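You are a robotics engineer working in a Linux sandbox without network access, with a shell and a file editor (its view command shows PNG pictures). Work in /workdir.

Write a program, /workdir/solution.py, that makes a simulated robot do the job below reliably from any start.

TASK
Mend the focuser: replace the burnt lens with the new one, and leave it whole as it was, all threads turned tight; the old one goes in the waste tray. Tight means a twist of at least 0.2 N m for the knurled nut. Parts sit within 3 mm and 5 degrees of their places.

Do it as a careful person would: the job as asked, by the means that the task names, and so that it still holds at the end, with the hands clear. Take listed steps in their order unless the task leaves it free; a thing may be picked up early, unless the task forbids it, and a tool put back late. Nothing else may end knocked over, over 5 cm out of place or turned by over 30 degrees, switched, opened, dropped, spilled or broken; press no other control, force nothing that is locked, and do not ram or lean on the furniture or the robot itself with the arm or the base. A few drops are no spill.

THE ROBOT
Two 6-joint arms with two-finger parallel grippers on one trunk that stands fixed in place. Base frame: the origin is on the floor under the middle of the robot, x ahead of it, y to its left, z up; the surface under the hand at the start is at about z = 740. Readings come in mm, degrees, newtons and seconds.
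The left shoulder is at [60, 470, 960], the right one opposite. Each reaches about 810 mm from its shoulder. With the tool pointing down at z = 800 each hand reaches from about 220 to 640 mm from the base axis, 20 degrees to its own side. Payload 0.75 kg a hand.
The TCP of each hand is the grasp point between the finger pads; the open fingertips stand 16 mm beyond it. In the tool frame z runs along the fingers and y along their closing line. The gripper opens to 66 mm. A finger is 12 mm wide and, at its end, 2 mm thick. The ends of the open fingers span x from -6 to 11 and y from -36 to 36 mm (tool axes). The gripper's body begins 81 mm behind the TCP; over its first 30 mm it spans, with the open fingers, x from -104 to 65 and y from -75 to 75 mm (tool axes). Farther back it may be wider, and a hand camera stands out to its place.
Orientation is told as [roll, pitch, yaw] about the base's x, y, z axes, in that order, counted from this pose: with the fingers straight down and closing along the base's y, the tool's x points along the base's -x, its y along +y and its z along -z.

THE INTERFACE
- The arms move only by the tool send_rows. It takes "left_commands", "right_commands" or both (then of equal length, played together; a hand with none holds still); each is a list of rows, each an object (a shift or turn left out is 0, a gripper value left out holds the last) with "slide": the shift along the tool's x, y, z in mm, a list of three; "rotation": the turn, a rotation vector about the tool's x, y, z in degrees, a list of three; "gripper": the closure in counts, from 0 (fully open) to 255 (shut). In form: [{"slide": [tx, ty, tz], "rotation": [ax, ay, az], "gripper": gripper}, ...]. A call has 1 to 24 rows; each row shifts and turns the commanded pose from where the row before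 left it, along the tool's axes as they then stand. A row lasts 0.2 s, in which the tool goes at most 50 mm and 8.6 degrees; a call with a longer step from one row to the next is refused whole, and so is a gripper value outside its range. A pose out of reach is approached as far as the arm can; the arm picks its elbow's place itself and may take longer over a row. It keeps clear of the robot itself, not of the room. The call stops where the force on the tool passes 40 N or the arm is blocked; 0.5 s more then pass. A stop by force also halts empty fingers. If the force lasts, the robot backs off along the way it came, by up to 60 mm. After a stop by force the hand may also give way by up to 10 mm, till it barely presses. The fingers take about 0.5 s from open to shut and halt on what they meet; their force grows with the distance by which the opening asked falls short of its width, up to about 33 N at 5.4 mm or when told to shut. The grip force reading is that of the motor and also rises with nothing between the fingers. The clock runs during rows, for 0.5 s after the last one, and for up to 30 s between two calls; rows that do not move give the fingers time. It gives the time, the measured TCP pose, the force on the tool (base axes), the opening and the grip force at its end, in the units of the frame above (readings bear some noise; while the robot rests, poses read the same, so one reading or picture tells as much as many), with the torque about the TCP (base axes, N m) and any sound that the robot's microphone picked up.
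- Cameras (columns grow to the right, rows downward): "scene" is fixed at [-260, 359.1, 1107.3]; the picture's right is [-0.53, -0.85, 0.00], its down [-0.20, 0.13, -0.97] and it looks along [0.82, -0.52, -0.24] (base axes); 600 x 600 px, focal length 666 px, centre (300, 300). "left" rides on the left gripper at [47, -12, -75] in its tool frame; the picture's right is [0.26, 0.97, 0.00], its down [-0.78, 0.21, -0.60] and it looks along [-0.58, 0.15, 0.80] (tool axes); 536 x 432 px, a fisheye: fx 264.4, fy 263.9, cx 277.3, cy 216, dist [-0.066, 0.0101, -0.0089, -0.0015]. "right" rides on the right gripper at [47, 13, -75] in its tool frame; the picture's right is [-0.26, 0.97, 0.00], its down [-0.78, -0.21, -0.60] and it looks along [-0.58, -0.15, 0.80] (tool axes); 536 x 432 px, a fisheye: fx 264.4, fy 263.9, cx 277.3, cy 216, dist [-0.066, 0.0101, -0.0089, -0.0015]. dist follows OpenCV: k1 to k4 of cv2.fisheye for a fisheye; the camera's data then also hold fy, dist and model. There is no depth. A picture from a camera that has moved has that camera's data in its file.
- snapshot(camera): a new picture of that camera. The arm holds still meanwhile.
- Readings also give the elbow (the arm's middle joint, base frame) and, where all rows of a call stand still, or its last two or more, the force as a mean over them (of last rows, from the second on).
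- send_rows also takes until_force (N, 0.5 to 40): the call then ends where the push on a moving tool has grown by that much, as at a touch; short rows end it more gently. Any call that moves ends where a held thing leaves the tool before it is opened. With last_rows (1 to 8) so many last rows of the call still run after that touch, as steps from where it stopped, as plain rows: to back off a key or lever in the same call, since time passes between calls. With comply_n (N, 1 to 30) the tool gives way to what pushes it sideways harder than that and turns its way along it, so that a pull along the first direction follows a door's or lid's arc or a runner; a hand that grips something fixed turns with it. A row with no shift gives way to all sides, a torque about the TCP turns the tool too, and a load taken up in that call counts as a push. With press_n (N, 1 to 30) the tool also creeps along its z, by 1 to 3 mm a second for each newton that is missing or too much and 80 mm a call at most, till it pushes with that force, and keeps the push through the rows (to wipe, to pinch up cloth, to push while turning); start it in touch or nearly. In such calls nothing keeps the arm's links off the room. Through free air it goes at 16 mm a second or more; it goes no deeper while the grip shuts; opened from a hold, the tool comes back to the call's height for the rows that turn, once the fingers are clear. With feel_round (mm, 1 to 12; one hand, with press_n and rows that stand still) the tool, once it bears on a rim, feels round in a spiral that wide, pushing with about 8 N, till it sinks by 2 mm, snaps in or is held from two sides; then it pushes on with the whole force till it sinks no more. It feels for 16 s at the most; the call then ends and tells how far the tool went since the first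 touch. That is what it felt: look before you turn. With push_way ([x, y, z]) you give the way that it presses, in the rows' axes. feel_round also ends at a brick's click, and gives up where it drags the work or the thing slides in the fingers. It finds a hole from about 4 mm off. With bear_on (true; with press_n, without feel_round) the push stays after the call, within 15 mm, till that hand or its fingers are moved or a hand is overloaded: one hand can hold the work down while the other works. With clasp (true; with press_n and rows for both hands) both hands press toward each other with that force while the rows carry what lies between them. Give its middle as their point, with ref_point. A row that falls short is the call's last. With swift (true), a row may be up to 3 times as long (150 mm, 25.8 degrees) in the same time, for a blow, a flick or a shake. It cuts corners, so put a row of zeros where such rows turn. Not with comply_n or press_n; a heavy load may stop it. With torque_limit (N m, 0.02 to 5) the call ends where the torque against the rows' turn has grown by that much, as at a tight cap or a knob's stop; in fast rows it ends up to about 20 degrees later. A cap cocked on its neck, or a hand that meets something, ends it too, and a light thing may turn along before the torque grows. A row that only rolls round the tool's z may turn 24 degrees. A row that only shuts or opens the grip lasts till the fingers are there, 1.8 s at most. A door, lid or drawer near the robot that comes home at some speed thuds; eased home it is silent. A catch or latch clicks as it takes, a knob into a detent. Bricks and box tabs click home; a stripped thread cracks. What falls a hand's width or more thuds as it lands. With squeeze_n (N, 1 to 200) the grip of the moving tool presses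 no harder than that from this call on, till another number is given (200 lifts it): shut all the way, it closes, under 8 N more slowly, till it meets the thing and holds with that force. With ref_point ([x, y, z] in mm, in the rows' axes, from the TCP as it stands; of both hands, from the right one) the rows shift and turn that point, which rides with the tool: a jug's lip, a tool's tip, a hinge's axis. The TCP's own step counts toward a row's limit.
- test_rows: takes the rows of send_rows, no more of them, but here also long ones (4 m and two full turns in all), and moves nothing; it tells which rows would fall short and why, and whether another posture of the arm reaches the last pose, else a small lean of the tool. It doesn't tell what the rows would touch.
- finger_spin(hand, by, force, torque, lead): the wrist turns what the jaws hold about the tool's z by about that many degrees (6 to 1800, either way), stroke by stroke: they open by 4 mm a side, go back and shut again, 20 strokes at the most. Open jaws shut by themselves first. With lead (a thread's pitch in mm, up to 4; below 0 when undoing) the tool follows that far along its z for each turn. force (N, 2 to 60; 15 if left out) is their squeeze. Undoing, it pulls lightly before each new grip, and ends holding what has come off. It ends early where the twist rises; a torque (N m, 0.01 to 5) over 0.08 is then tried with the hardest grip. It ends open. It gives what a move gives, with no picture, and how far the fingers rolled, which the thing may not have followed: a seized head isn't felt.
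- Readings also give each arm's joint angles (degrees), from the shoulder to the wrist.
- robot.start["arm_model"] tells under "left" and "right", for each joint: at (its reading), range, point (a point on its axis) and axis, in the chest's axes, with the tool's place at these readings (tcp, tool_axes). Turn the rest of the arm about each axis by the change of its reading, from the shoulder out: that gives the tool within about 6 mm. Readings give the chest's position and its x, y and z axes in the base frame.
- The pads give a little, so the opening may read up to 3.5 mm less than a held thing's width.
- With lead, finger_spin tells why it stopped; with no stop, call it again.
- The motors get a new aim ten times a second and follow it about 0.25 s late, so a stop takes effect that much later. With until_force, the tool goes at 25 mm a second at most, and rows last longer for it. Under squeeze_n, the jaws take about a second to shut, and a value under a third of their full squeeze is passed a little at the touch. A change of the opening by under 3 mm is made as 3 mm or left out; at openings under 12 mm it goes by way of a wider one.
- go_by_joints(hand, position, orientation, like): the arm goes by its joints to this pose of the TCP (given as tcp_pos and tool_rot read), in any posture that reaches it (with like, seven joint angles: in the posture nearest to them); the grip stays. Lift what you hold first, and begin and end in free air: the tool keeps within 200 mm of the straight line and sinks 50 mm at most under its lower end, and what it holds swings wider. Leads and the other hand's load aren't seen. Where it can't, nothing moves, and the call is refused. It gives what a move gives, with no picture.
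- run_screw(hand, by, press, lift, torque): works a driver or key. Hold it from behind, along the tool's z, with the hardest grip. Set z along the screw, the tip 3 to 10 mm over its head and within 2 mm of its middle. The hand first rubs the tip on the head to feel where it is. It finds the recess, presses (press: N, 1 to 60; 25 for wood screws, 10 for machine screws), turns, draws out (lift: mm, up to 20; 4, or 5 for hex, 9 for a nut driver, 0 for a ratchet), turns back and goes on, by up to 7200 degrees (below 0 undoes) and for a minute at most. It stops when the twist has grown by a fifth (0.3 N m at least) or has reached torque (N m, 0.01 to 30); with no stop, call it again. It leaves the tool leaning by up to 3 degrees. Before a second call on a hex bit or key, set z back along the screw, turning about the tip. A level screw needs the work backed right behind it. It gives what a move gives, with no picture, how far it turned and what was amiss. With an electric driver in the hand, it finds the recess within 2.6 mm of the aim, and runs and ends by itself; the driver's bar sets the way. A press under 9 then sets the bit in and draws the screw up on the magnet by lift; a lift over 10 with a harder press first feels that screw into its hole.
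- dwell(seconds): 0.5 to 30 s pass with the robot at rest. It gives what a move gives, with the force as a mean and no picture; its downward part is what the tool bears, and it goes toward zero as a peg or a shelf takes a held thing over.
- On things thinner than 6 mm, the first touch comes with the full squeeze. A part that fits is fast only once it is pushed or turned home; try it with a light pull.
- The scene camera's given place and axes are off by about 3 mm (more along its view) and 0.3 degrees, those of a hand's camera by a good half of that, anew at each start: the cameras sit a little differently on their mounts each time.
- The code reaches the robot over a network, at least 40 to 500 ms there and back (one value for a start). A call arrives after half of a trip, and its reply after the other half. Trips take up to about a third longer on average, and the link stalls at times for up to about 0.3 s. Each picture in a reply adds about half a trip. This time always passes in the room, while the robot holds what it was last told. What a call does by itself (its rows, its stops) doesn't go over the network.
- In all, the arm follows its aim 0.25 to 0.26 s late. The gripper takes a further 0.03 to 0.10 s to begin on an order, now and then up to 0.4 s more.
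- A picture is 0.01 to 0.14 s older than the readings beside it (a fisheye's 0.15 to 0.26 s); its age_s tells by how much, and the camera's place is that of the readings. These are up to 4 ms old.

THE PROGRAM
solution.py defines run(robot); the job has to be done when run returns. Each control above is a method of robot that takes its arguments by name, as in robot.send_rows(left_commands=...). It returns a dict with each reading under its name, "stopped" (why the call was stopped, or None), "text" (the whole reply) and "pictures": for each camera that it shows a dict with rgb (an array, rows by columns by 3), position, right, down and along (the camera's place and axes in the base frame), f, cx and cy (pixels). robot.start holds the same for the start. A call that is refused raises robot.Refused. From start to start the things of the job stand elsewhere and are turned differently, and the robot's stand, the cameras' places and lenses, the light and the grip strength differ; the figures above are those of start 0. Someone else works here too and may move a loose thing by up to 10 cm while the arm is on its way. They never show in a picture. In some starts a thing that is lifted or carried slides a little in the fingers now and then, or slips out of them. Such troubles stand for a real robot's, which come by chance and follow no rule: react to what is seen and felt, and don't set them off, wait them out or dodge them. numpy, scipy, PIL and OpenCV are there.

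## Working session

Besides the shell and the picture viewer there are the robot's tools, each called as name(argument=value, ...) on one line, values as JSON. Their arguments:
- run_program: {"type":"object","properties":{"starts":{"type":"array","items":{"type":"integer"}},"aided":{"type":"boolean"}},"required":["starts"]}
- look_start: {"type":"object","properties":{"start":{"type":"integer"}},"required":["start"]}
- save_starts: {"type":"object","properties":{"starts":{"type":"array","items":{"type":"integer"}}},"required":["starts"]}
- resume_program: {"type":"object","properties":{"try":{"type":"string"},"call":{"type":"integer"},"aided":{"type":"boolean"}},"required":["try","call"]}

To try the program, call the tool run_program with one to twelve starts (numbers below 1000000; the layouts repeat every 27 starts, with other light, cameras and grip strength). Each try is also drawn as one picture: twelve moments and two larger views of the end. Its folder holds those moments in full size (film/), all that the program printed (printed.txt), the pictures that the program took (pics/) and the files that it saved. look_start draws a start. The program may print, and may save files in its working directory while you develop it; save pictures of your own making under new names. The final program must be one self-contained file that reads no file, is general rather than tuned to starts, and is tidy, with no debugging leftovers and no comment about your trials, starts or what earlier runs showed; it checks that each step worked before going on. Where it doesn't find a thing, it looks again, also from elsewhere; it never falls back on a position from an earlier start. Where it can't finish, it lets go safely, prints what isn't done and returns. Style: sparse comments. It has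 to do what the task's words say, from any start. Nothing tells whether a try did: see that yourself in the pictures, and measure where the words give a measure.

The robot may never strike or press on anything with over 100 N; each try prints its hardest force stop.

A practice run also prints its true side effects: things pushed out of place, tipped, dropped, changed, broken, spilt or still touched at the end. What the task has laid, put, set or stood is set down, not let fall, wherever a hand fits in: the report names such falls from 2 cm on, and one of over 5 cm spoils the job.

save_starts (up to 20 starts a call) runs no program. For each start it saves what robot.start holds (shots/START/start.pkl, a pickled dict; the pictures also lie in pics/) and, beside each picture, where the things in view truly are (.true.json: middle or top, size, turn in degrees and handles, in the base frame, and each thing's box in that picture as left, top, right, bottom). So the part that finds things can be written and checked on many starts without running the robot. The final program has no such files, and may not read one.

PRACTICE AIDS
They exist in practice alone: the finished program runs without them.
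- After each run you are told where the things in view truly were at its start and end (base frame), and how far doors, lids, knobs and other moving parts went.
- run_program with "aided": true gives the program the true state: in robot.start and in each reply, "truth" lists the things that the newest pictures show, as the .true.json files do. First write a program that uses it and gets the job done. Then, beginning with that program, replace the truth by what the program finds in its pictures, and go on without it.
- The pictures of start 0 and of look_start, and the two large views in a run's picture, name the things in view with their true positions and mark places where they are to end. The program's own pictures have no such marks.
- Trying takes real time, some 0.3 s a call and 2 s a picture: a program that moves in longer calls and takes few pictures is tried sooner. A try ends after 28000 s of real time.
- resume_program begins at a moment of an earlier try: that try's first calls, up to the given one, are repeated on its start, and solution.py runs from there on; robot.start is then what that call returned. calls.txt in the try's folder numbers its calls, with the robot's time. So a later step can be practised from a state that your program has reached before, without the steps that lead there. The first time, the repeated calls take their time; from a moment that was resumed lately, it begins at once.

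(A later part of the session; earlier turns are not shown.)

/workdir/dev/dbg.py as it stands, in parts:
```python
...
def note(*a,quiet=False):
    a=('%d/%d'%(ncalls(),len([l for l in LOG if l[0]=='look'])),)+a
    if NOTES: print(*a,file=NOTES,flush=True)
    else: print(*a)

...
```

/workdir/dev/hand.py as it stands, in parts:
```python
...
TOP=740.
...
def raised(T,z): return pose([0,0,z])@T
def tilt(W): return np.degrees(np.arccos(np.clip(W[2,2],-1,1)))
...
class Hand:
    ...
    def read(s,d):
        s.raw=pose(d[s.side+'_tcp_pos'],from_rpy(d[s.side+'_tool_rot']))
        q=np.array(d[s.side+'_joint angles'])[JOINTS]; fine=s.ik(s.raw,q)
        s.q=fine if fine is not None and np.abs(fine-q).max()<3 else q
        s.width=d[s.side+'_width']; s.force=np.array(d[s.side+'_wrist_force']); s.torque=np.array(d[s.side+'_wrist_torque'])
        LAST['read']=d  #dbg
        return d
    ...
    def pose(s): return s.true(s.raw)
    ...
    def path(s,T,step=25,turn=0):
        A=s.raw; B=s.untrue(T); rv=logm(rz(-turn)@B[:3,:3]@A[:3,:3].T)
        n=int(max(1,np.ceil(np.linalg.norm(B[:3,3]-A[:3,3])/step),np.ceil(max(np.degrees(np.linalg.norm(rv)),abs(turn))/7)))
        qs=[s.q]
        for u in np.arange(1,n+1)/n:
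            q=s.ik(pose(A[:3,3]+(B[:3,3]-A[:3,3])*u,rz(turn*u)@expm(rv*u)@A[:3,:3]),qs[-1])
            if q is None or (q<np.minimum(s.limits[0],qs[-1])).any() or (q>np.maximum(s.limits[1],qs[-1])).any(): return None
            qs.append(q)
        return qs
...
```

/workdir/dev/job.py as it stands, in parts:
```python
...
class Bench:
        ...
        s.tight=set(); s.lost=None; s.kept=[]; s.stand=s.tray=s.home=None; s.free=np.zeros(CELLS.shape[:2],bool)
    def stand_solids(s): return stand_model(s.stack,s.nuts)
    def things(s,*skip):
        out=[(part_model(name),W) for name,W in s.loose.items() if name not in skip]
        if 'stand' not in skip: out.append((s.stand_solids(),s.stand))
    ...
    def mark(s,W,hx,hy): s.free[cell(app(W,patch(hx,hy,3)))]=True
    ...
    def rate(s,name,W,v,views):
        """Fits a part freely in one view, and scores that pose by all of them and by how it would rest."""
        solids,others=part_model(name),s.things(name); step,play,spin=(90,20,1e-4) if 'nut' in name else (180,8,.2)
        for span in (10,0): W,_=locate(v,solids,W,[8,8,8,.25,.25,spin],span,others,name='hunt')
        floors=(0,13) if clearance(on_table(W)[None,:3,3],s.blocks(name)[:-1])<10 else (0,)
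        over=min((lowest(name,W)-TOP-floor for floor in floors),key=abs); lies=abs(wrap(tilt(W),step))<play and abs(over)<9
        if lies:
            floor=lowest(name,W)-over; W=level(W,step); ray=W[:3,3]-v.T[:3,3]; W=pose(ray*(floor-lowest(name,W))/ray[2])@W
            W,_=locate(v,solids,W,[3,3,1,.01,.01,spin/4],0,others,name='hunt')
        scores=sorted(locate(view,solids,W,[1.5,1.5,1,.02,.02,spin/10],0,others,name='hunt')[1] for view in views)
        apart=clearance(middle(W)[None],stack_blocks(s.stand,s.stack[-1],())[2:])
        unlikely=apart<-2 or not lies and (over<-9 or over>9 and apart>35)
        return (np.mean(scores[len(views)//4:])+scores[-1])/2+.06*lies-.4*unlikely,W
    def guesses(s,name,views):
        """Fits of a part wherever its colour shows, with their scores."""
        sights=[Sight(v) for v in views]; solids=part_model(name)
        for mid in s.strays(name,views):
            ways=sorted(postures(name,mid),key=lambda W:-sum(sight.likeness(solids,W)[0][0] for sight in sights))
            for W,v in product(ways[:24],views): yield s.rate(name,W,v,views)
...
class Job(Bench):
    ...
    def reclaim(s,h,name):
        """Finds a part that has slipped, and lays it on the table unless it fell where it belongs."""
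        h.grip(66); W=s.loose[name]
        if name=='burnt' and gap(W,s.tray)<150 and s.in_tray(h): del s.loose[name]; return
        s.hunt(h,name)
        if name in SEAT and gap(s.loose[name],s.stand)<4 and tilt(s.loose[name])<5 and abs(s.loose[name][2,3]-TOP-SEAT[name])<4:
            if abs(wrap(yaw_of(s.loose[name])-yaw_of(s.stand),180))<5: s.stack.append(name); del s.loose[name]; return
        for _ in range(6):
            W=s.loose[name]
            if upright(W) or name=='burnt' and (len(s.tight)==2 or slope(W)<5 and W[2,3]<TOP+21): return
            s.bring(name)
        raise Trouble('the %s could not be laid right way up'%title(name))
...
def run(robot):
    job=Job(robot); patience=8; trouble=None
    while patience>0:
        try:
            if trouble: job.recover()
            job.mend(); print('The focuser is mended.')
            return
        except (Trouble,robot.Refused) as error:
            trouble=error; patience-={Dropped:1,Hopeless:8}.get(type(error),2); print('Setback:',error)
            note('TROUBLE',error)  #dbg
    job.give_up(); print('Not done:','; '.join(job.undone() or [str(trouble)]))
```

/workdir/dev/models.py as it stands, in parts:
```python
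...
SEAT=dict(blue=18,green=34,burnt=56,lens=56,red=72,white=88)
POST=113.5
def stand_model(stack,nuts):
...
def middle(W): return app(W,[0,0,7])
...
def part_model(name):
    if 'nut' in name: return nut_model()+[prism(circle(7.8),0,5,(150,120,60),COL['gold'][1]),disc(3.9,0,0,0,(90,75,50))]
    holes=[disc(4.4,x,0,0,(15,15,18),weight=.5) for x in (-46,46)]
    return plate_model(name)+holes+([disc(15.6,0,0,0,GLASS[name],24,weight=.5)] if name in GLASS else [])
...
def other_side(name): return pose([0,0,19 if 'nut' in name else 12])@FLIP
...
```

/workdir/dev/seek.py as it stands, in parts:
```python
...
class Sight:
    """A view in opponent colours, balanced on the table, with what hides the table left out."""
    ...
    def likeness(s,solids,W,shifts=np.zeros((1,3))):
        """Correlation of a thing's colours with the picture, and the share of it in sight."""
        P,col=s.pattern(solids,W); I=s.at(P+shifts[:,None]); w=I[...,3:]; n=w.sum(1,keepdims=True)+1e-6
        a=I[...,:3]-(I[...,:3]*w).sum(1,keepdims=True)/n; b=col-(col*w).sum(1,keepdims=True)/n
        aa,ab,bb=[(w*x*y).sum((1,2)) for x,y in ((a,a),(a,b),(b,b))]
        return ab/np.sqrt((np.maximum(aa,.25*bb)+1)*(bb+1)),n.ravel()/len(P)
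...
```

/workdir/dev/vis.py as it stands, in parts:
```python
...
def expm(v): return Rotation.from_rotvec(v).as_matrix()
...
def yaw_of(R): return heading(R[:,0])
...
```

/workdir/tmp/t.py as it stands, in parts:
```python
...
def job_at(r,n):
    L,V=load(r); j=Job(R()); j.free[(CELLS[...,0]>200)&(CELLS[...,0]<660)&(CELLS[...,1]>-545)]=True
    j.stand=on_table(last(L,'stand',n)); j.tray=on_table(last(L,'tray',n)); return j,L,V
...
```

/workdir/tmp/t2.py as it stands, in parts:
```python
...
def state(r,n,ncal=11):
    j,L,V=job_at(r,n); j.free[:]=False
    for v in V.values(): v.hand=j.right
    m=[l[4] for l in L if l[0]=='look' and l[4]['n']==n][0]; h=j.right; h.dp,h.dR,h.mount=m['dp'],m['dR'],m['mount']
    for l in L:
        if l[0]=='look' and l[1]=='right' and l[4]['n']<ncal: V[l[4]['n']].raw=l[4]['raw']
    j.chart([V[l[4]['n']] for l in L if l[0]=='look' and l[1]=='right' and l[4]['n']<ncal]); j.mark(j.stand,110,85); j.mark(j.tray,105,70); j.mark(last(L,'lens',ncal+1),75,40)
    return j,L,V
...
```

```bash
cd /workdir; python3 - <<'EOF'
def sub(path,a,b):
    s=open(path).read(); assert s.count(a)==1,(path,a,s.count(a)); open(path,'w').write(s.replace(a,b))
sub('dev/hand.py',"(q<np.minimum(s.limits[0],qs[-1])).any() or (q>np.maximum(s.limits[1],qs[-1])).any()","(q<np.minimum(s.limits[0]-1,qs[-1])).any() or (q>np.maximum(s.limits[1]+1,qs[-1])).any()")
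sub('dev/job.py',"""        unlikely=apart<-2 or not lies and (over<-9 or over>9 and apart>35)
""","""        taken=any(np.linalg.norm(middle(W)-middle(P))<11 for other,P in s.loose.items() if other!=name)
        unlikely=taken or apart<-2 or not lies and (over<-9 or over>9 and apart>35)
""")
sub('dev/job.py',"""        \"\"\"Fits of a part wherever its colour shows, with their scores.\"\"\"
        sights=[Sight(v) for v in views]; solids=part_model(name)
""","""        \"\"\"Fits of a part on the posts and wherever its colour shows, with their scores.\"\"\"
        sights=[Sight(v) for v in views]; solids=part_model(name)
        if s.comes_next(name):
            for z,v in product(np.arange(SEAT[name],POST,12),views): yield s.rate(name,s.stand@pose([0,0,z]),v,views)
""")
sub('dev/job.py',"""    def stand_solids(s): return stand_model(s.stack,s.nuts)
""","""    def stand_solids(s): return stand_model(s.stack,s.nuts)
    def comes_next(s,name): return 0<SEAT.get(name,0)-SEAT[s.stack[-1]]<23
""")
sub('dev/job.py',"job=Job(robot); patience=8; trouble=None","job=Job(robot); patience=16; trouble=None")
sub('dev/job.py',"{Dropped:1,Hopeless:8}","{Dropped:1,Hopeless:patience}")
EOF
cat runs/052_start8/printed.txt; cat runs/052_start13/printed.txt; cat runs/052_start19/printed.txt; cat runs/052_start20/printed.txt; cat runs/052_start22/printed.txt;  grep -n "hunt " runs/052_start8/notes.txt | grep -v see | cut -c1-150 | head; grep -n "hunt" runs/052_start13/notes.txt | grep -v see | cut -c1-150 | head
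```

```text
let slip lens at [ -1   1 108] 593
Setback: the new lens slipped out of the fingers
  fell 448,-103,804 y-66 t0
Setback: the new lens cannot be found
  fell 448,-103,804 y-66 t0
Setback: the new lens cannot be found
  fell 448,-103,804 y-66 t0
Setback: the new lens cannot be found
  fell 448,-103,804 y-66 t0
Setback: the new lens cannot be found
Not done: the burnt lens is not in the waste tray; the new lens is not on the posts; the cover glass is not on the posts; the nozzle plate is not on the posts; the nuts are not both tight; the stand is not back in its place
wall 01:59 934
let slip nut 1 at [-146  -47   64] 373
Setback: the knurled nut slipped out of the fingers
  fell 493,-369,747 y92 t0 435,-333,747 y116 t0
  reclaimed 413
let slip white at [ -72 -118  166] 440
Setback: the nozzle plate slipped out of the fingers
  fell 560,-295,755 y-103 t0
  reclaimed 490
let slip burnt at [  4  -3 106] 555
Setback: the burnt lens slipped out of the fingers
  fell 496,-210,804 y-108 t0
Setback: the burnt lens cannot be found
  fell 496,-210,804 y-108 t0
  reclaimed 617
Setback: the new lens does not slide down to its seat
Setback: the new lens does not slide down to its seat
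Not done: the burnt lens is not in the waste tray; the new lens is not on the posts; the cover glass is not on the posts; the nozzle plate is not on the posts; the nuts are not both tight; the stand is not back in its place
wall 02:00 1482
let slip nut -1 at [-82  86 171] 286
Setback: the knurled nut slipped out of the fingers
  fell 437,-85,847 y-68 t0 300,-268,747 y88 t0
  reclaimed 320
Setback: the nozzle plate slipped out of the fingers
  fell 394,-78,768 y-108 t0
Setback: the nozzle plate cannot be gripped where it lies
  fell 384,-96,768 y-110 t0
Setback: the nozzle plate cannot be gripped where it lies
  fell 378,-61,768 y-92 t13
  reclaimed 802
Setback: the burnt lens slipped out of the fingers
  fell 327,-152,748 y-74 t0
  reclaimed 918
let slip lens at [-56  14 169] 954
Setback: the new lens slipped out of the fingers
Not done: the burnt lens is not in the waste tray; the new lens is not on the posts; the cover glass is not on the posts; the nozzle plate is not on the posts; the nuts are not both tight; the stand is not back in its place
wall 02:00 1291
over 20,-40,90 fell 483,-184,761 y81 t0 -> now 344,-331,748 y-4 t0 thinks [ 345 -330  747] 0 187 s
over 95,20,0 fell 302,-245,752 y108 t165 -> now 302,-245,752 y108 t165 thinks [ 303 -254  747] 0 60 s
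case (0, -20, 150, 20) not staged: the new lens could not be picked up
case (0, 70, 150) not staged: the new lens could not be picked up
case (70,) not staged: the new lens could not be picked up
wall 01:59 992
over 0,25,0 fell 398,-121,760 y57 t180 439,-162,847 y-88 t0 -> TROUBLE the knurled nut cannot be gripped where it lies; TROUBLE the knurled nut cannot be gripped where it lies; TROUBLE the knurled nut cannot be gripped where it lies; CAP
wall 02:00 532
236:461/67 hunt lens 
237:463/68 hunt lens 
238:465/69 hunt lens 
239:467/70 hunt lens 
240:469/71 hunt lens 
241:471/72 hunt lens 
242:473/73 hunt lens 
243:475/74 hunt lens 
245:482/76 hunt lens 
246:484/77 hunt lens 
132:270/41 hunt nut 1 
133:272/42 hunt nut 1 
969:274/43 hunt nut 1 1.05 492,-370,746 t0 | 1.04 492,-369,746 t0 | 1.04 493,-369,746 t0 | 0.94 492,-369,755 t21 | 0.93 490,-371,757 t21
1249:276/44 hunted nut 1 1.06 [ 492.78 -369.65  746.98] 0 0 [([493.0, -369.0, 747.0], 92.0, 0), ([435.0, -333.0, 747.0], 116.0, 0)]
1258:301/49 hunt white 
1259:303/50 hunt white 
2386:305/51 hunt white 1.06 559,-294,747 t0 | 1.06 559,-294,747 t0 | 1.06 559,-294,747 t0 | 1.06 559,-294,747 t0 | 1.06 559,-294,747 t0
2647:307/52 hunted white 1.06 [ 559.93 -293.77  747.27] 0 77 [([560.0, -295.0, 755.0], -103.0, 0)]
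2667:364/61 hunt burnt 
2668:366/62 hunt burnt 
```

```bash
cd /workdir/tmp; cat > t4.py <<'EOF'
exec(open('t2.py').read().split("if __name__")[0])
def show(j,name,vs):
    t=time.time(); found=sorted(j.guesses(name,vs),key=lambda f:-f[0])[:6]
    print(name,' | '.join('%.2f %d,%d,%d t%d y%d'%(f,*middle(W),tilt(W),yaw_of(W)) for f,W in found),round(time.time()-t,1))
j,L,V=state('052_start8',67); j.stack=['blue','green']; j.nuts={}; j.loose={'lens':j.stand}; print(j.stand[:3,3]); show(j,'lens',[V[66],V[67],V[68]])
j,L,V=state('052_start13',61); j.stack=['blue','green']; j.nuts={}; j.loose={'burnt':j.stand}; print(j.stand[:3,3]); show(j,'burnt',[V[60],V[61],V[62]])
# nothing on the posts
j,L,V=job_at('052_start25',66); j.free[:]=False; j.mark(j.stand,20,20); j.stack=['blue','green']; j.nuts={}; j.loose={'burnt':j.stand,'lens':j.stand}
for n in ('burnt','lens'):
    j.loose={n:j.stand}; show(j,n,[V[64],V[65],V[66]])
EOF
python3 t4.py; grep -v "see hunt\|lower\|take\|turned" ../runs/052_start19/notes.txt | sed -n '/TROUBLE the nozzle/,/burnt lens slipped/p' | cut -c1-190 | head -80
```

```text
[ 448.69 -102.23  740.  ]
lens 0.78 330,-134,747 t0 y109 | 0.78 335,-131,754 t8 y107 | 0.77 330,-134,747 t0 y109 | 0.77 330,-134,747 t0 y109 | 0.77 448,-101,802 t2 y112 | 0.77 330,-134,747 t0 y109 26.4
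[ 496.17 -206.66  740.  ]
burnt 0.88 498,-206,799 t2 y72 | 0.88 497,-206,799 t2 y71 | 0.87 497,-206,800 t0 y71 | 0.87 497,-206,800 t0 y71 | 0.87 497,-207,800 t4 y72 | 0.87 497,-207,800 t3 y72 27.1
burnt 0.51 407,-139,795 t10 y119 | 0.47 407,-139,795 t2 y120 | 0.44 407,-139,800 t3 y120 | 0.40 407,-139,805 t1 y120 | 0.36 408,-140,805 t1 y120 | 0.27 403,-140,811 t4 y120 2.2
lens 0.53 406,-138,796 t8 y120 | 0.40 407,-139,793 t4 y120 | 0.40 407,-136,807 t4 y117 | 0.34 408,-139,809 t19 y118 | 0.30 410,-141,802 t3 y120 | 0.29 403,-135,822 t7 y120 2.3
337/54 TROUBLE the nozzle plate slipped out of the fingers
344/56 hunt white 
346/57 hunt white 
348/58 hunt white 1.03 388,-70,760 t0 | 1.03 388,-70,760 t0 | 1.03 388,-70,760 t0 | 1.03 388,-70,760 t0 | 1.03 388,-70,760 t0
350/59 hunted white 1.05 [387.86 -69.44 760.12] 0 72 [([394.0, -78.0, 768.0], -108.0, 0)]
357/61     see white 0.95 [389.65 -69.99 753.43] 71.6 tilt [-0.    0.03] moved [ 1.76 -0.56  0.31]
357/61     like 1
359/62     see white 0.9 [389.95 -70.08 753.4 ] 71.5 tilt [-0.03  0.02] moved [ 0.3  -0.09 -0.03]
359/62     like 1
363/62 missed white [0.22 1.03 0.88] 0.0
365/62 TROUBLE the nozzle plate cannot be gripped where it lies
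373/64 hunt white 
375/65 hunt white 
377/66 hunt white 1.06 379,-89,760 t0 | 1.06 379,-89,760 t0 | 1.06 379,-88,760 t0 | 1.06 379,-89,760 t0 | 1.06 379,-88,760 t0
379/67 hunted white 1.06 [379.56 -89.15 760.14] 0 69 [([384.0, -96.0, 768.0], -110.0, 0)]
385/69     see white 0.9 [381.1  -90.14 753.6 ] 69.0 tilt [-0.04  0.11] moved [ 1.54 -0.99  0.46]
385/69     like 1
387/70     see white 0.86 [381.62 -89.75 752.9 ] 69.1 tilt [-0.02  0.2 ] moved [ 0.52  0.39 -0.7 ]
387/70     like 1
392/70 missed white [1.02 0.74 0.97] 22.1
397/71     see white 0.88 [383.95 -79.89 753.41] 69.6 tilt [-0.03  0.15] moved [2.33 9.86 0.51]
397/71     like 1
399/72     see white 0.85 [384.16 -79.64 753.05] 69.6 tilt [0.03 0.12] moved [ 0.21  0.25 -0.37]
399/72     like 1
405/72 missed white [0.32 2.72 2.32] 0.0
407/72 TROUBLE the nozzle plate cannot be gripped where it lies
415/74 hunt white 
417/75 hunt white 
419/76 hunt white 0.95 373,-56,765 t12 | 0.95 373,-57,766 t12 | 0.95 373,-57,766 t12 | 0.95 373,-56,764 t12 | 0.94 373,-56,765 t12
421/77 hunted white 0.95 [375.08 -55.48 757.82] 165 87 [([378.0, -61.0, 768.0], -92.0, 13)]
427/79     see white 0.98 [372.53 -53.31 767.12] 87.8 tilt [  4.17 -11.59] moved [-1.52  0.63  2.55]
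427/79     like 1
429/80     see white 0.96 [374.96 -54.58 767.51] 87.2 tilt [  3.9  -11.65] moved [ 2.44 -1.26  0.39]
429/80     like 1
434/80 picked white [-0.42  0.87  0.26] 49.0
436/81     see held 0.75 [376.17 -56.1  793.56] 86.3 tilt [  4.03 -12.  ] moved [ 2.02  0.21 -0.12]
446/81 landed [-1.97 -2.75  6.49] [-0.5 -1.2  0.9] -152 [([328.0, -21.0, 768.0], -147.0, 6)]
452/82 hunt white 
454/83 hunt white 
456/84 hunt white 1.04 319,-11,747 t0 | 1.04 319,-11,747 t0 | 1.04 319,-11,747 t0 | 1.04 319,-11,747 t0 | 1.04 319,-11,747 t0
458/85 hunted white 1.06 [319.88 -11.78 747.09] 0 31 [([327.0, -20.0, 755.0], -149.0, 0)]
464/87     see stand 0.92 [ 451.79 -121.75  739.42] 111.4 tilt [0.34 0.12] moved [ 0.44 -0.27 -0.28]
466/88     see stand 0.87 [ 451.72 -121.64  739.08] 111.4 tilt [0.34 0.11] moved [-0.07  0.11 -0.35]
474/88   lift [-0.3 -0.2  9.4] [-0.2 -0.3 -5.1]
475/88   lift [-0.3  0.  28.1] [-0.3 -0.4 -4.4]
476/88   lift [-0.3  0.  42.1] [-0.6 -0.5 -4.9]
477/88   lift [-0.2  0.  55.9] [-0.4 -0.5 -5.4]
481/89     see held 0.92 [ 525.61 -325.14  785.73] 46.9 tilt [-0.37 -0.33] moved [0.08 0.16 0.36]
487/89 put red [-1.79 -0.16  0.95] [-4.3 -0.9  6.7]
497/91     see stand 0.91 [ 451.64 -121.76  739.1 ] 111.4 tilt [ 0.02 -0.01] moved [-0.08 -0.12  0.03]
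499/92     see stand 0.86 [ 451.77 -121.56  739.01] 111.4 tilt [-0.05 -0.05] moved [ 0.13  0.2  -0.09]
505/92   lift [-1.1 -0.7 10.9] [ 1.2  0.5 -4.8]
506/92   lift [-0.9 -1.  27.3] [ 0.8  0.6 -4.2]
507/92   lift [ 0.2  0.1 42.6] [-0.6 -0.1 -5.3]
508/92   lift [-0.6  0.7 58. ] [ 0.3 -0.6 -4.9]
509/92   lift [ 0.1  0.1 70.4] [-1.3 -0.4 -3.9]
512/92    ! ['stopped in row 7 (right hand): the held thing left the tool; the commanded pose is now the measured one']
512/92 TROUBLE the burnt lens slipped out of the fingers
```

```bash
cd /workdir; grep -v "see hunt\|lower\|take\|turned" runs/052_start20/notes.txt | sed -n '/CASE (95/,/CASE (0, 70/p' | cut -c1-200 | head -70
```

```text
116/32 CASE (95, 20, 150)
121/33     see lens 0.9 [ 345.3  -333.4   738.94] -4.8 tilt [-0.16 -0.04] moved [ 0.11 -3.77 -1.05]
121/33     like 0.91
123/34     see lens 0.87 [ 345.24 -333.49  738.64] -4.8 tilt [-0.36 -0.06] moved [-0.06 -0.08 -0.29]
123/34     like 0.89
128/34 picked lens [2.23 1.16 0.77] 47.2
130/35     see held 0.82 [ 344.95 -335.85  767.  ] -4.8 tilt [-0.59  0.38] moved [-0.15 -1.56  0.37]
143/37 hunt lens 
145/38 hunt lens 
147/39 hunt lens 0.85 303,-253,747 t0 | 0.85 303,-254,747 t0 | 0.84 303,-254,747 t0 | 0.84 303,-253,747 t0 | 0.84 303,-254,747 t0
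149/40 hunted lens 0.85 [ 303.13 -254.04  747.16] 0 108 [([302.0, -245.0, 752.0], 108.0, 165)]
150/40 CASE (0, -20, 150, 20)
154/41     see lens 0.5 [ 301.84 -250.51  741.3 ] 108.9 tilt [-0.07  0.03] moved [-1.3   3.52  1.14]
154/41     like 0.76
156/42     see lens 0.44 [ 302.21 -249.94  742.56] 109.4 tilt [-0.06  0.03] moved [0.37 0.57 1.25]
156/42     like 0.75
159/43     see lens 0.66 [ 302.03 -252.2   740.97] 107.6 tilt [-0.28  0.13] moved [ 2.03 -2.2   0.97]
159/43     see lens 0.66 [ 302.02 -252.15  741.74] 107.6 tilt [-0.53  0.25] moved [-0.01  0.04  0.77]
159/43     see lens 0.12 [ 302.06 -251.43  739.87] 29.7 tilt [ 0.04 -0.03] moved [ 2.06 -1.43 -0.13]
159/43     see lens 0.12 [ 302.12 -251.51  739.8 ] 28.5 tilt [ 0.04 -0.03] moved [ 0.06 -0.07 -0.07]
159/43     see lens 0.2 [ 300.15 -256.64  740.15] 126.9 tilt [-0.03 -0.02] moved [ 0.15 -6.64  0.15]
159/43     see lens 0.21 [ 299.86 -255.57  740.23] 123.7 tilt [-0.06  0.  ] moved [-0.29  1.07  0.07]
161/44     see lens 0.57 [ 302.95 -251.66  741.76] 107.8 tilt [-0.73 -0.13] moved [ 2.95 -1.66  1.76]
161/44     see lens 0.62 [ 302.71 -251.53  743.32] 107.7 tilt [-1.5  -0.43] moved [-0.23  0.13  1.55]
161/44     see lens 0.18 [ 303.5  -261.89  740.21] 130.4 tilt [-0.1  -0.13] moved [  3.5  -11.89   0.21]
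161/44     see lens 0.17 [ 304.86 -262.16  740.25] 125.4 tilt [-0.16 -0.22] moved [ 1.36 -0.27  0.04]
161/44     see lens 0.05 [ 301.64 -251.06  740.1 ] 165.2 tilt [-0.   -0.03] moved [ 1.64 -1.06  0.1 ]
161/44     see lens 0.05 [ 301.67 -251.1   740.19] 165.6 tilt [-0.02 -0.04] moved [ 0.03 -0.04  0.09]
163/45     see lens 0.22 [ 295.82 -256.48  739.73] 118.5 tilt [-0.13 -0.14] moved [-9.18 -1.48 -0.27]
163/45     see lens 0.24 [ 295.7  -256.54  739.61] 118.6 tilt [-0.2  -0.25] moved [-0.12 -0.06 -0.12]
163/45     see lens 0.09 [ 302.28 -236.13  740.5 ] 147.5 tilt [0.06 0.04] moved [ 2.28 13.87  0.5 ]
163/45     see lens 0.08 [ 304.05 -235.95  740.42] 147.2 tilt [0.11 0.11] moved [ 1.78  0.18 -0.08]
163/45     see lens 0.39 [ 307.57 -251.88  740.08] 100.9 tilt [-0.06 -0.1 ] moved [ 7.57 -1.88  0.08]
163/45     see lens 0.37 [ 307.71 -251.87  739.9 ] 101.0 tilt [-0.18 -0.28] moved [ 0.13  0.02 -0.18]
165/46     see lens 0.5 [ 309.74 -250.79  740.07] 108.5 tilt [0.41 0.09] moved [ 4.74 -0.79  0.07]
165/46     see lens 0.51 [ 309.8  -250.71  740.3 ] 108.6 tilt [0.72 0.23] moved [0.06 0.08 0.23]
165/46     see lens 0.2 [ 304.24 -236.07  739.91] 129.6 tilt [0.01 0.06] moved [ 4.24 13.93 -0.09]
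165/46     see lens 0.42 [ 302.13 -238.09  739.97] 123.1 tilt [0.05 0.15] moved [-2.11 -2.02  0.06]
165/46     see lens 0.1 [ 290.03 -253.26  739.97] 162.7 tilt [-0.07  0.02] moved [-9.97  1.74 -0.03]
165/46     see lens 0.11 [ 291.35 -255.77  740.01] 161.6 tilt [-0.04  0.04] moved [ 1.32 -2.51  0.04]
171/49     see lens 0.78 [ 306.23 -260.07  740.5 ] 108.4 tilt [-0.58  0.36] moved [ 1.23 -0.07  0.5 ]
171/49     see lens 0.8 [ 306.25 -259.98  740.78] 108.5 tilt [-1.11  0.58] moved [0.03 0.1  0.28]
171/49     see lens 0.29 [ 315.14 -278.03  740.76] 124.4 tilt [-0.   -0.01] moved [  5.14 -18.03   0.76]
171/49     see lens 0.3 [ 314.62 -278.48  740.68] 123.3 tilt [-0.06 -0.  ] moved [-0.52 -0.45 -0.09]
171/49     see lens 0.17 [ 308.31 -246.24  739.6 ] 79.7 tilt [0.04 0.02] moved [ 3.31 13.76 -0.4 ]
171/49     see lens 0.19 [ 308.98 -244.5   739.61] 80.7 tilt [0.05 0.03] moved [0.67 1.74 0.01]
171/49 seek lens 1.67 (array([ 306.25, -259.98,  740.78]), 109, 1)
175/50     see lens 0.4 [ 301.3  -249.56  744.75] 107.6 tilt [ 0.02 -0.15] moved [-4.96 10.42  3.96]
175/50     like 0.45
178/51     see lens 0.55 [ 302.24 -251.69  741.18] 107.7 tilt [-0.16  0.13] moved [-2.76 -1.69  1.18]
178/51     see lens 0.56 [ 302.15 -251.62  742.29] 107.8 tilt [-0.37  0.23] moved [-0.09  0.08  1.12]
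178/51     see lens 0.12 [ 302.29 -250.81  740.14] 30.9 tilt [0.02 0.01] moved [ 2.29 -0.81  0.14]
178/51     see lens 0.11 [ 302.29 -250.85  740.26] 32.2 tilt [0.02 0.02] moved [ 0.   -0.04  0.13]
178/51     see lens 0.07 [ 302.34 -250.72  740.07] 164.9 tilt [ 0.02 -0.  ] moved [ 2.34 -0.72  0.07]
178/51     see lens 0.08 [ 302.3  -250.8   740.14] 164.9 tilt [ 0.02 -0.  ] moved [-0.04 -0.09  0.07]
180/52     see lens 0.57 [ 302.75 -250.84  741.62] 108.0 tilt [-0.64 -0.14] moved [ 2.75 -0.84  1.62]
180/52     see lens 0.58 [ 302.53 -250.76  743.  ] 107.9 tilt [-1.28 -0.36] moved [-0.22  0.08  1.38]
180/52     see lens 0.1 [ 298.75 -260.82  739.99] 143.4 tilt [-0.04 -0.14] moved [ -1.25 -10.82  -0.01]
180/52     see lens 0.15 [ 301.08 -260.19  739.86] 135.6 tilt [ 0.02 -0.19] moved [ 2.33  0.63 -0.13]
180/52     see lens 0.07 [ 301.89 -249.98  740.12] 3.0 tilt [-0.04  0.  ] moved [1.89 0.02 0.12]
180/52     see lens 0.07 [ 301.69 -250.24  740.28] 3.6 tilt [-0.1  -0.01] moved [-0.2  -0.26  0.15]
182/53     see lens 0.34 [ 295.28 -255.74  739.54] 118.4 tilt [-0.21  0.07] moved [-9.72 -0.74 -0.46]
182/53     see lens 0.32 [ 295.22 -255.76  739.23] 118.4 tilt [-0.36  0.15] moved [-0.05 -0.02 -0.31]
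182/53     see lens 0.07 [ 303.25 -251.09  740.03] 151.6 tilt [-0.03 -0.01] moved [-1.75 -1.09  0.03]
182/53     see lens 0.07 [ 303.24 -251.14  740.1 ] 152.0 tilt [-0.05 -0.02] moved [-0.01 -0.05  0.08]
184/54     see lens 0.54 [ 307.31 -247.63  739.69] 115.4 tilt [0.35 0.21] moved [ 7.31  2.37 -0.31]
184/54     see lens 0.54 [ 307.44 -247.73  739.6 ] 115.2 tilt [0.63 0.39] moved [ 0.13 -0.1  -0.09]
184/54     see lens 0.16 [ 298.1  -247.05  739.98] 143.4 tilt [-0.07  0.01] moved [-1.9   2.95 -0.02]
184/54     see lens 0.28 [ 299.9  -243.55  740.09] 135.3 tilt [0.13 0.21] moved [1.8  3.49 0.11]
184/54     see lens 0.4 [ 315.06 -250.66  740.05] 90.5 tilt [ 0.04 -0.04] moved [10.06 -0.66  0.05]
```

```bash
cd /workdir/tmp; cat > t4.py <<'EOF'
exec(open('t2.py').read().split("if __name__")[0])
def fmt(found): return ' | '.join('%.2f %d,%d,%d t%d y%d'%(f,*middle(W),tilt(W),yaw_of(W)) for f,W in sorted(found,key=lambda f:-f[0])[:6])
j,L,V=state('052_start20',37); j.loose={'lens':pose([303,-254,740],rz(108))}; vs=[V[36],V[37],V[38],V[39]]
print(j.stand[:3,3],yaw_of(j.stand))
W0=j.loose['lens']
for side in (np.eye(4),other_side('lens')):
  for roll in (0,15,-15):
    W=W0@side@pose([0,0,7],expm([np.radians(roll),0,0]))@pose([0,0,-7]); W=raised(W,5*(roll!=0))
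    print(side[2,2],roll,fmt([j.rate('lens',W,v,vs) for v in vs]))
cv2.imwrite('a.png',np.hstack([np.clip(v.img,0,255).astype(np.uint8)[...,::-1] for v in vs[1:]]))
EOF
python3 t4.py
```

```text
[ 397.29 -205.79  740.  ] 147.53938407879826
1.0 0 0.87 303,-254,747 t0 y107 | 0.75 303,-253,752 t9 y107 | 0.75 303,-253,753 t10 y107 | 0.75 302,-250,752 t11 y107
1.0 15 0.85 302,-254,747 t0 y108 | 0.75 303,-253,753 t10 y107 | 0.75 302,-250,752 t10 y107 | 0.23 312,-250,755 t25 y104
1.0 -15 0.75 303,-253,753 t9 y107 | 0.72 302,-250,752 t11 y107 | 0.70 303,-253,754 t11 y107 | 0.13 303,-255,772 t13 y109
-1.0 0 0.83 302,-253,749 t179 y107 | 0.75 303,-253,753 t164 y107 | 0.73 303,-253,752 t165 y107 | 0.73 302,-250,753 t167 y107
-1.0 15 0.83 303,-253,749 t179 y107 | 0.70 303,-253,752 t167 y107 | 0.70 302,-250,753 t168 y107 | 0.24 311,-252,753 t152 y105
-1.0 -15 0.75 303,-252,753 t164 y107 | 0.75 303,-253,754 t164 y107 | 0.74 302,-250,753 t166 y107 | -0.06 311,-253,746 t166 y105
```

View /workdir/tmp/a.png

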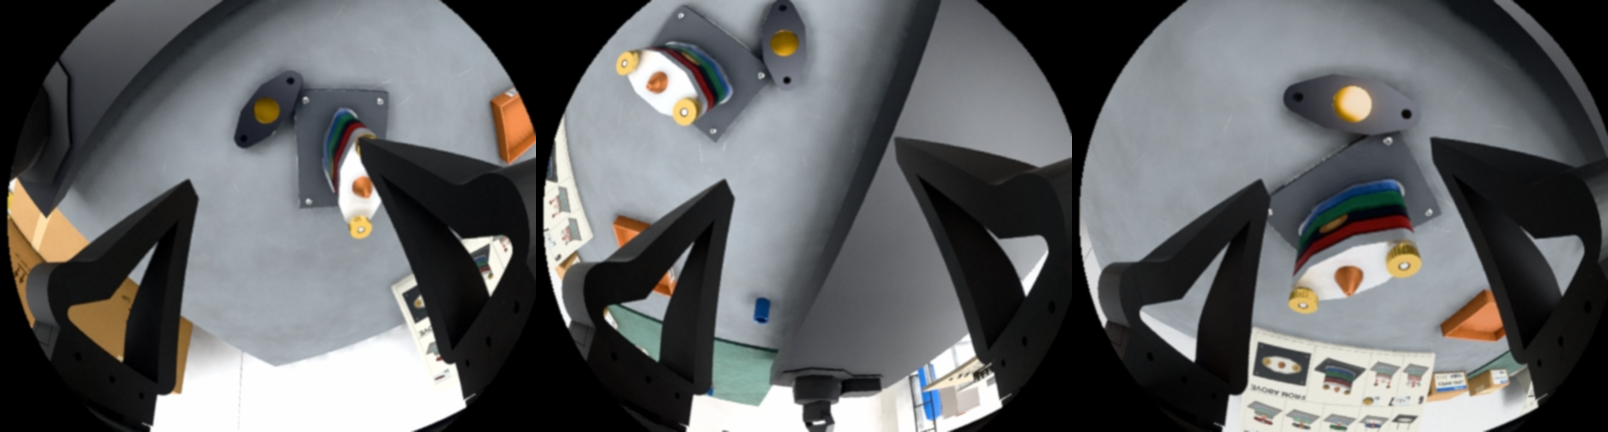

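```bash
cd /workdir; python3 - <<'EOF'
def sub(path,a,b):
    s=open(path).read(); assert s.count(a)==1,(path,a,s.count(a)); open(path,'w').write(s.replace(a,b))
sub('dev/job.py',"""        if s.comes_next(name):
            for z,v""","""        looks_like=lambda stack:sum(sight.likeness(stand_model(stack,{}),s.stand)[0][0] for sight in sights)
        note('on posts?',name,round(looks_like(s.stack),2),s.comes_next(name) and round(looks_like(s.stack+[name]),2))  #dbg
        if s.comes_next(name) and looks_like(s.stack+[name])>looks_like(s.stack):
            for z,v""")
sub('dev/job.py',"tilt(s.loose[name])<5 and abs(s.loose[name][2,3]-TOP-SEAT[name])<4:","tilt(s.loose[name])<5 and -7<s.loose[name][2,3]-TOP-SEAT[name]<4:")
EOF
cd tmp; cat > t4.py <<'EOF'
exec(open('t2.py').read().split("if __name__")[0])
def show(j,name,vs):
    t=time.time(); found=sorted(j.guesses(name,vs),key=lambda f:-f[0])[:6]
    print(name,' | '.join('%.2f %d,%d,%d t%d y%d'%(f,*middle(W),tilt(W),yaw_of(W)) for f,W in found),round(time.time()-t,1))
job.note=print
j,L,V=state('052_start8',67); j.stack=['blue','green']; j.nuts={}; j.loose={'lens':j.stand,'burnt':pose([330,-134,740],rz(109))}; print(j.stand[:3,3]); show(j,'lens',[V[66],V[67],V[68]])
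j,L,V=state('052_start13',61); j.stack=['blue','green']; j.nuts={}; j.loose={'burnt':j.stand}; print(j.stand[:3,3]); show(j,'burnt',[V[60],V[61],V[62]])
# nothing on the posts
j,L,V=job_at('052_start25',66); j.free[:]=False; j.mark(j.stand,20,20); j.stack=['blue','green']; j.nuts={}; j.loose={'burnt':j.stand,'lens':j.stand}
for n in ('burnt','lens'):
    j.loose={n:j.stand}; show(j,n,[V[64],V[65],V[66]])
EOF
python3 t4.py
```

```text
[ 448.69 -102.23  740.  ]
on posts? lens 1.55 2.56
lens 0.77 448,-101,802 t2 y112 | 0.77 448,-102,802 t1 y113 | 0.77 448,-102,802 t1 y113 | 0.76 449,-102,800 t0 y114 | 0.76 450,-102,800 t0 y114 | 0.75 449,-103,800 t2 y113 27.9
[ 496.17 -206.66  740.  ]
on posts? burnt 1.68 2.42
burnt 0.88 498,-206,799 t2 y72 | 0.88 497,-206,799 t2 y71 | 0.87 497,-206,800 t0 y71 | 0.87 497,-206,800 t0 y71 | 0.87 497,-207,800 t4 y72 | 0.87 497,-207,800 t3 y72 31.0
on posts? burnt 2.22 1.37
burnt  0.4
on posts? lens 2.22 1.31
lens  0.4
```

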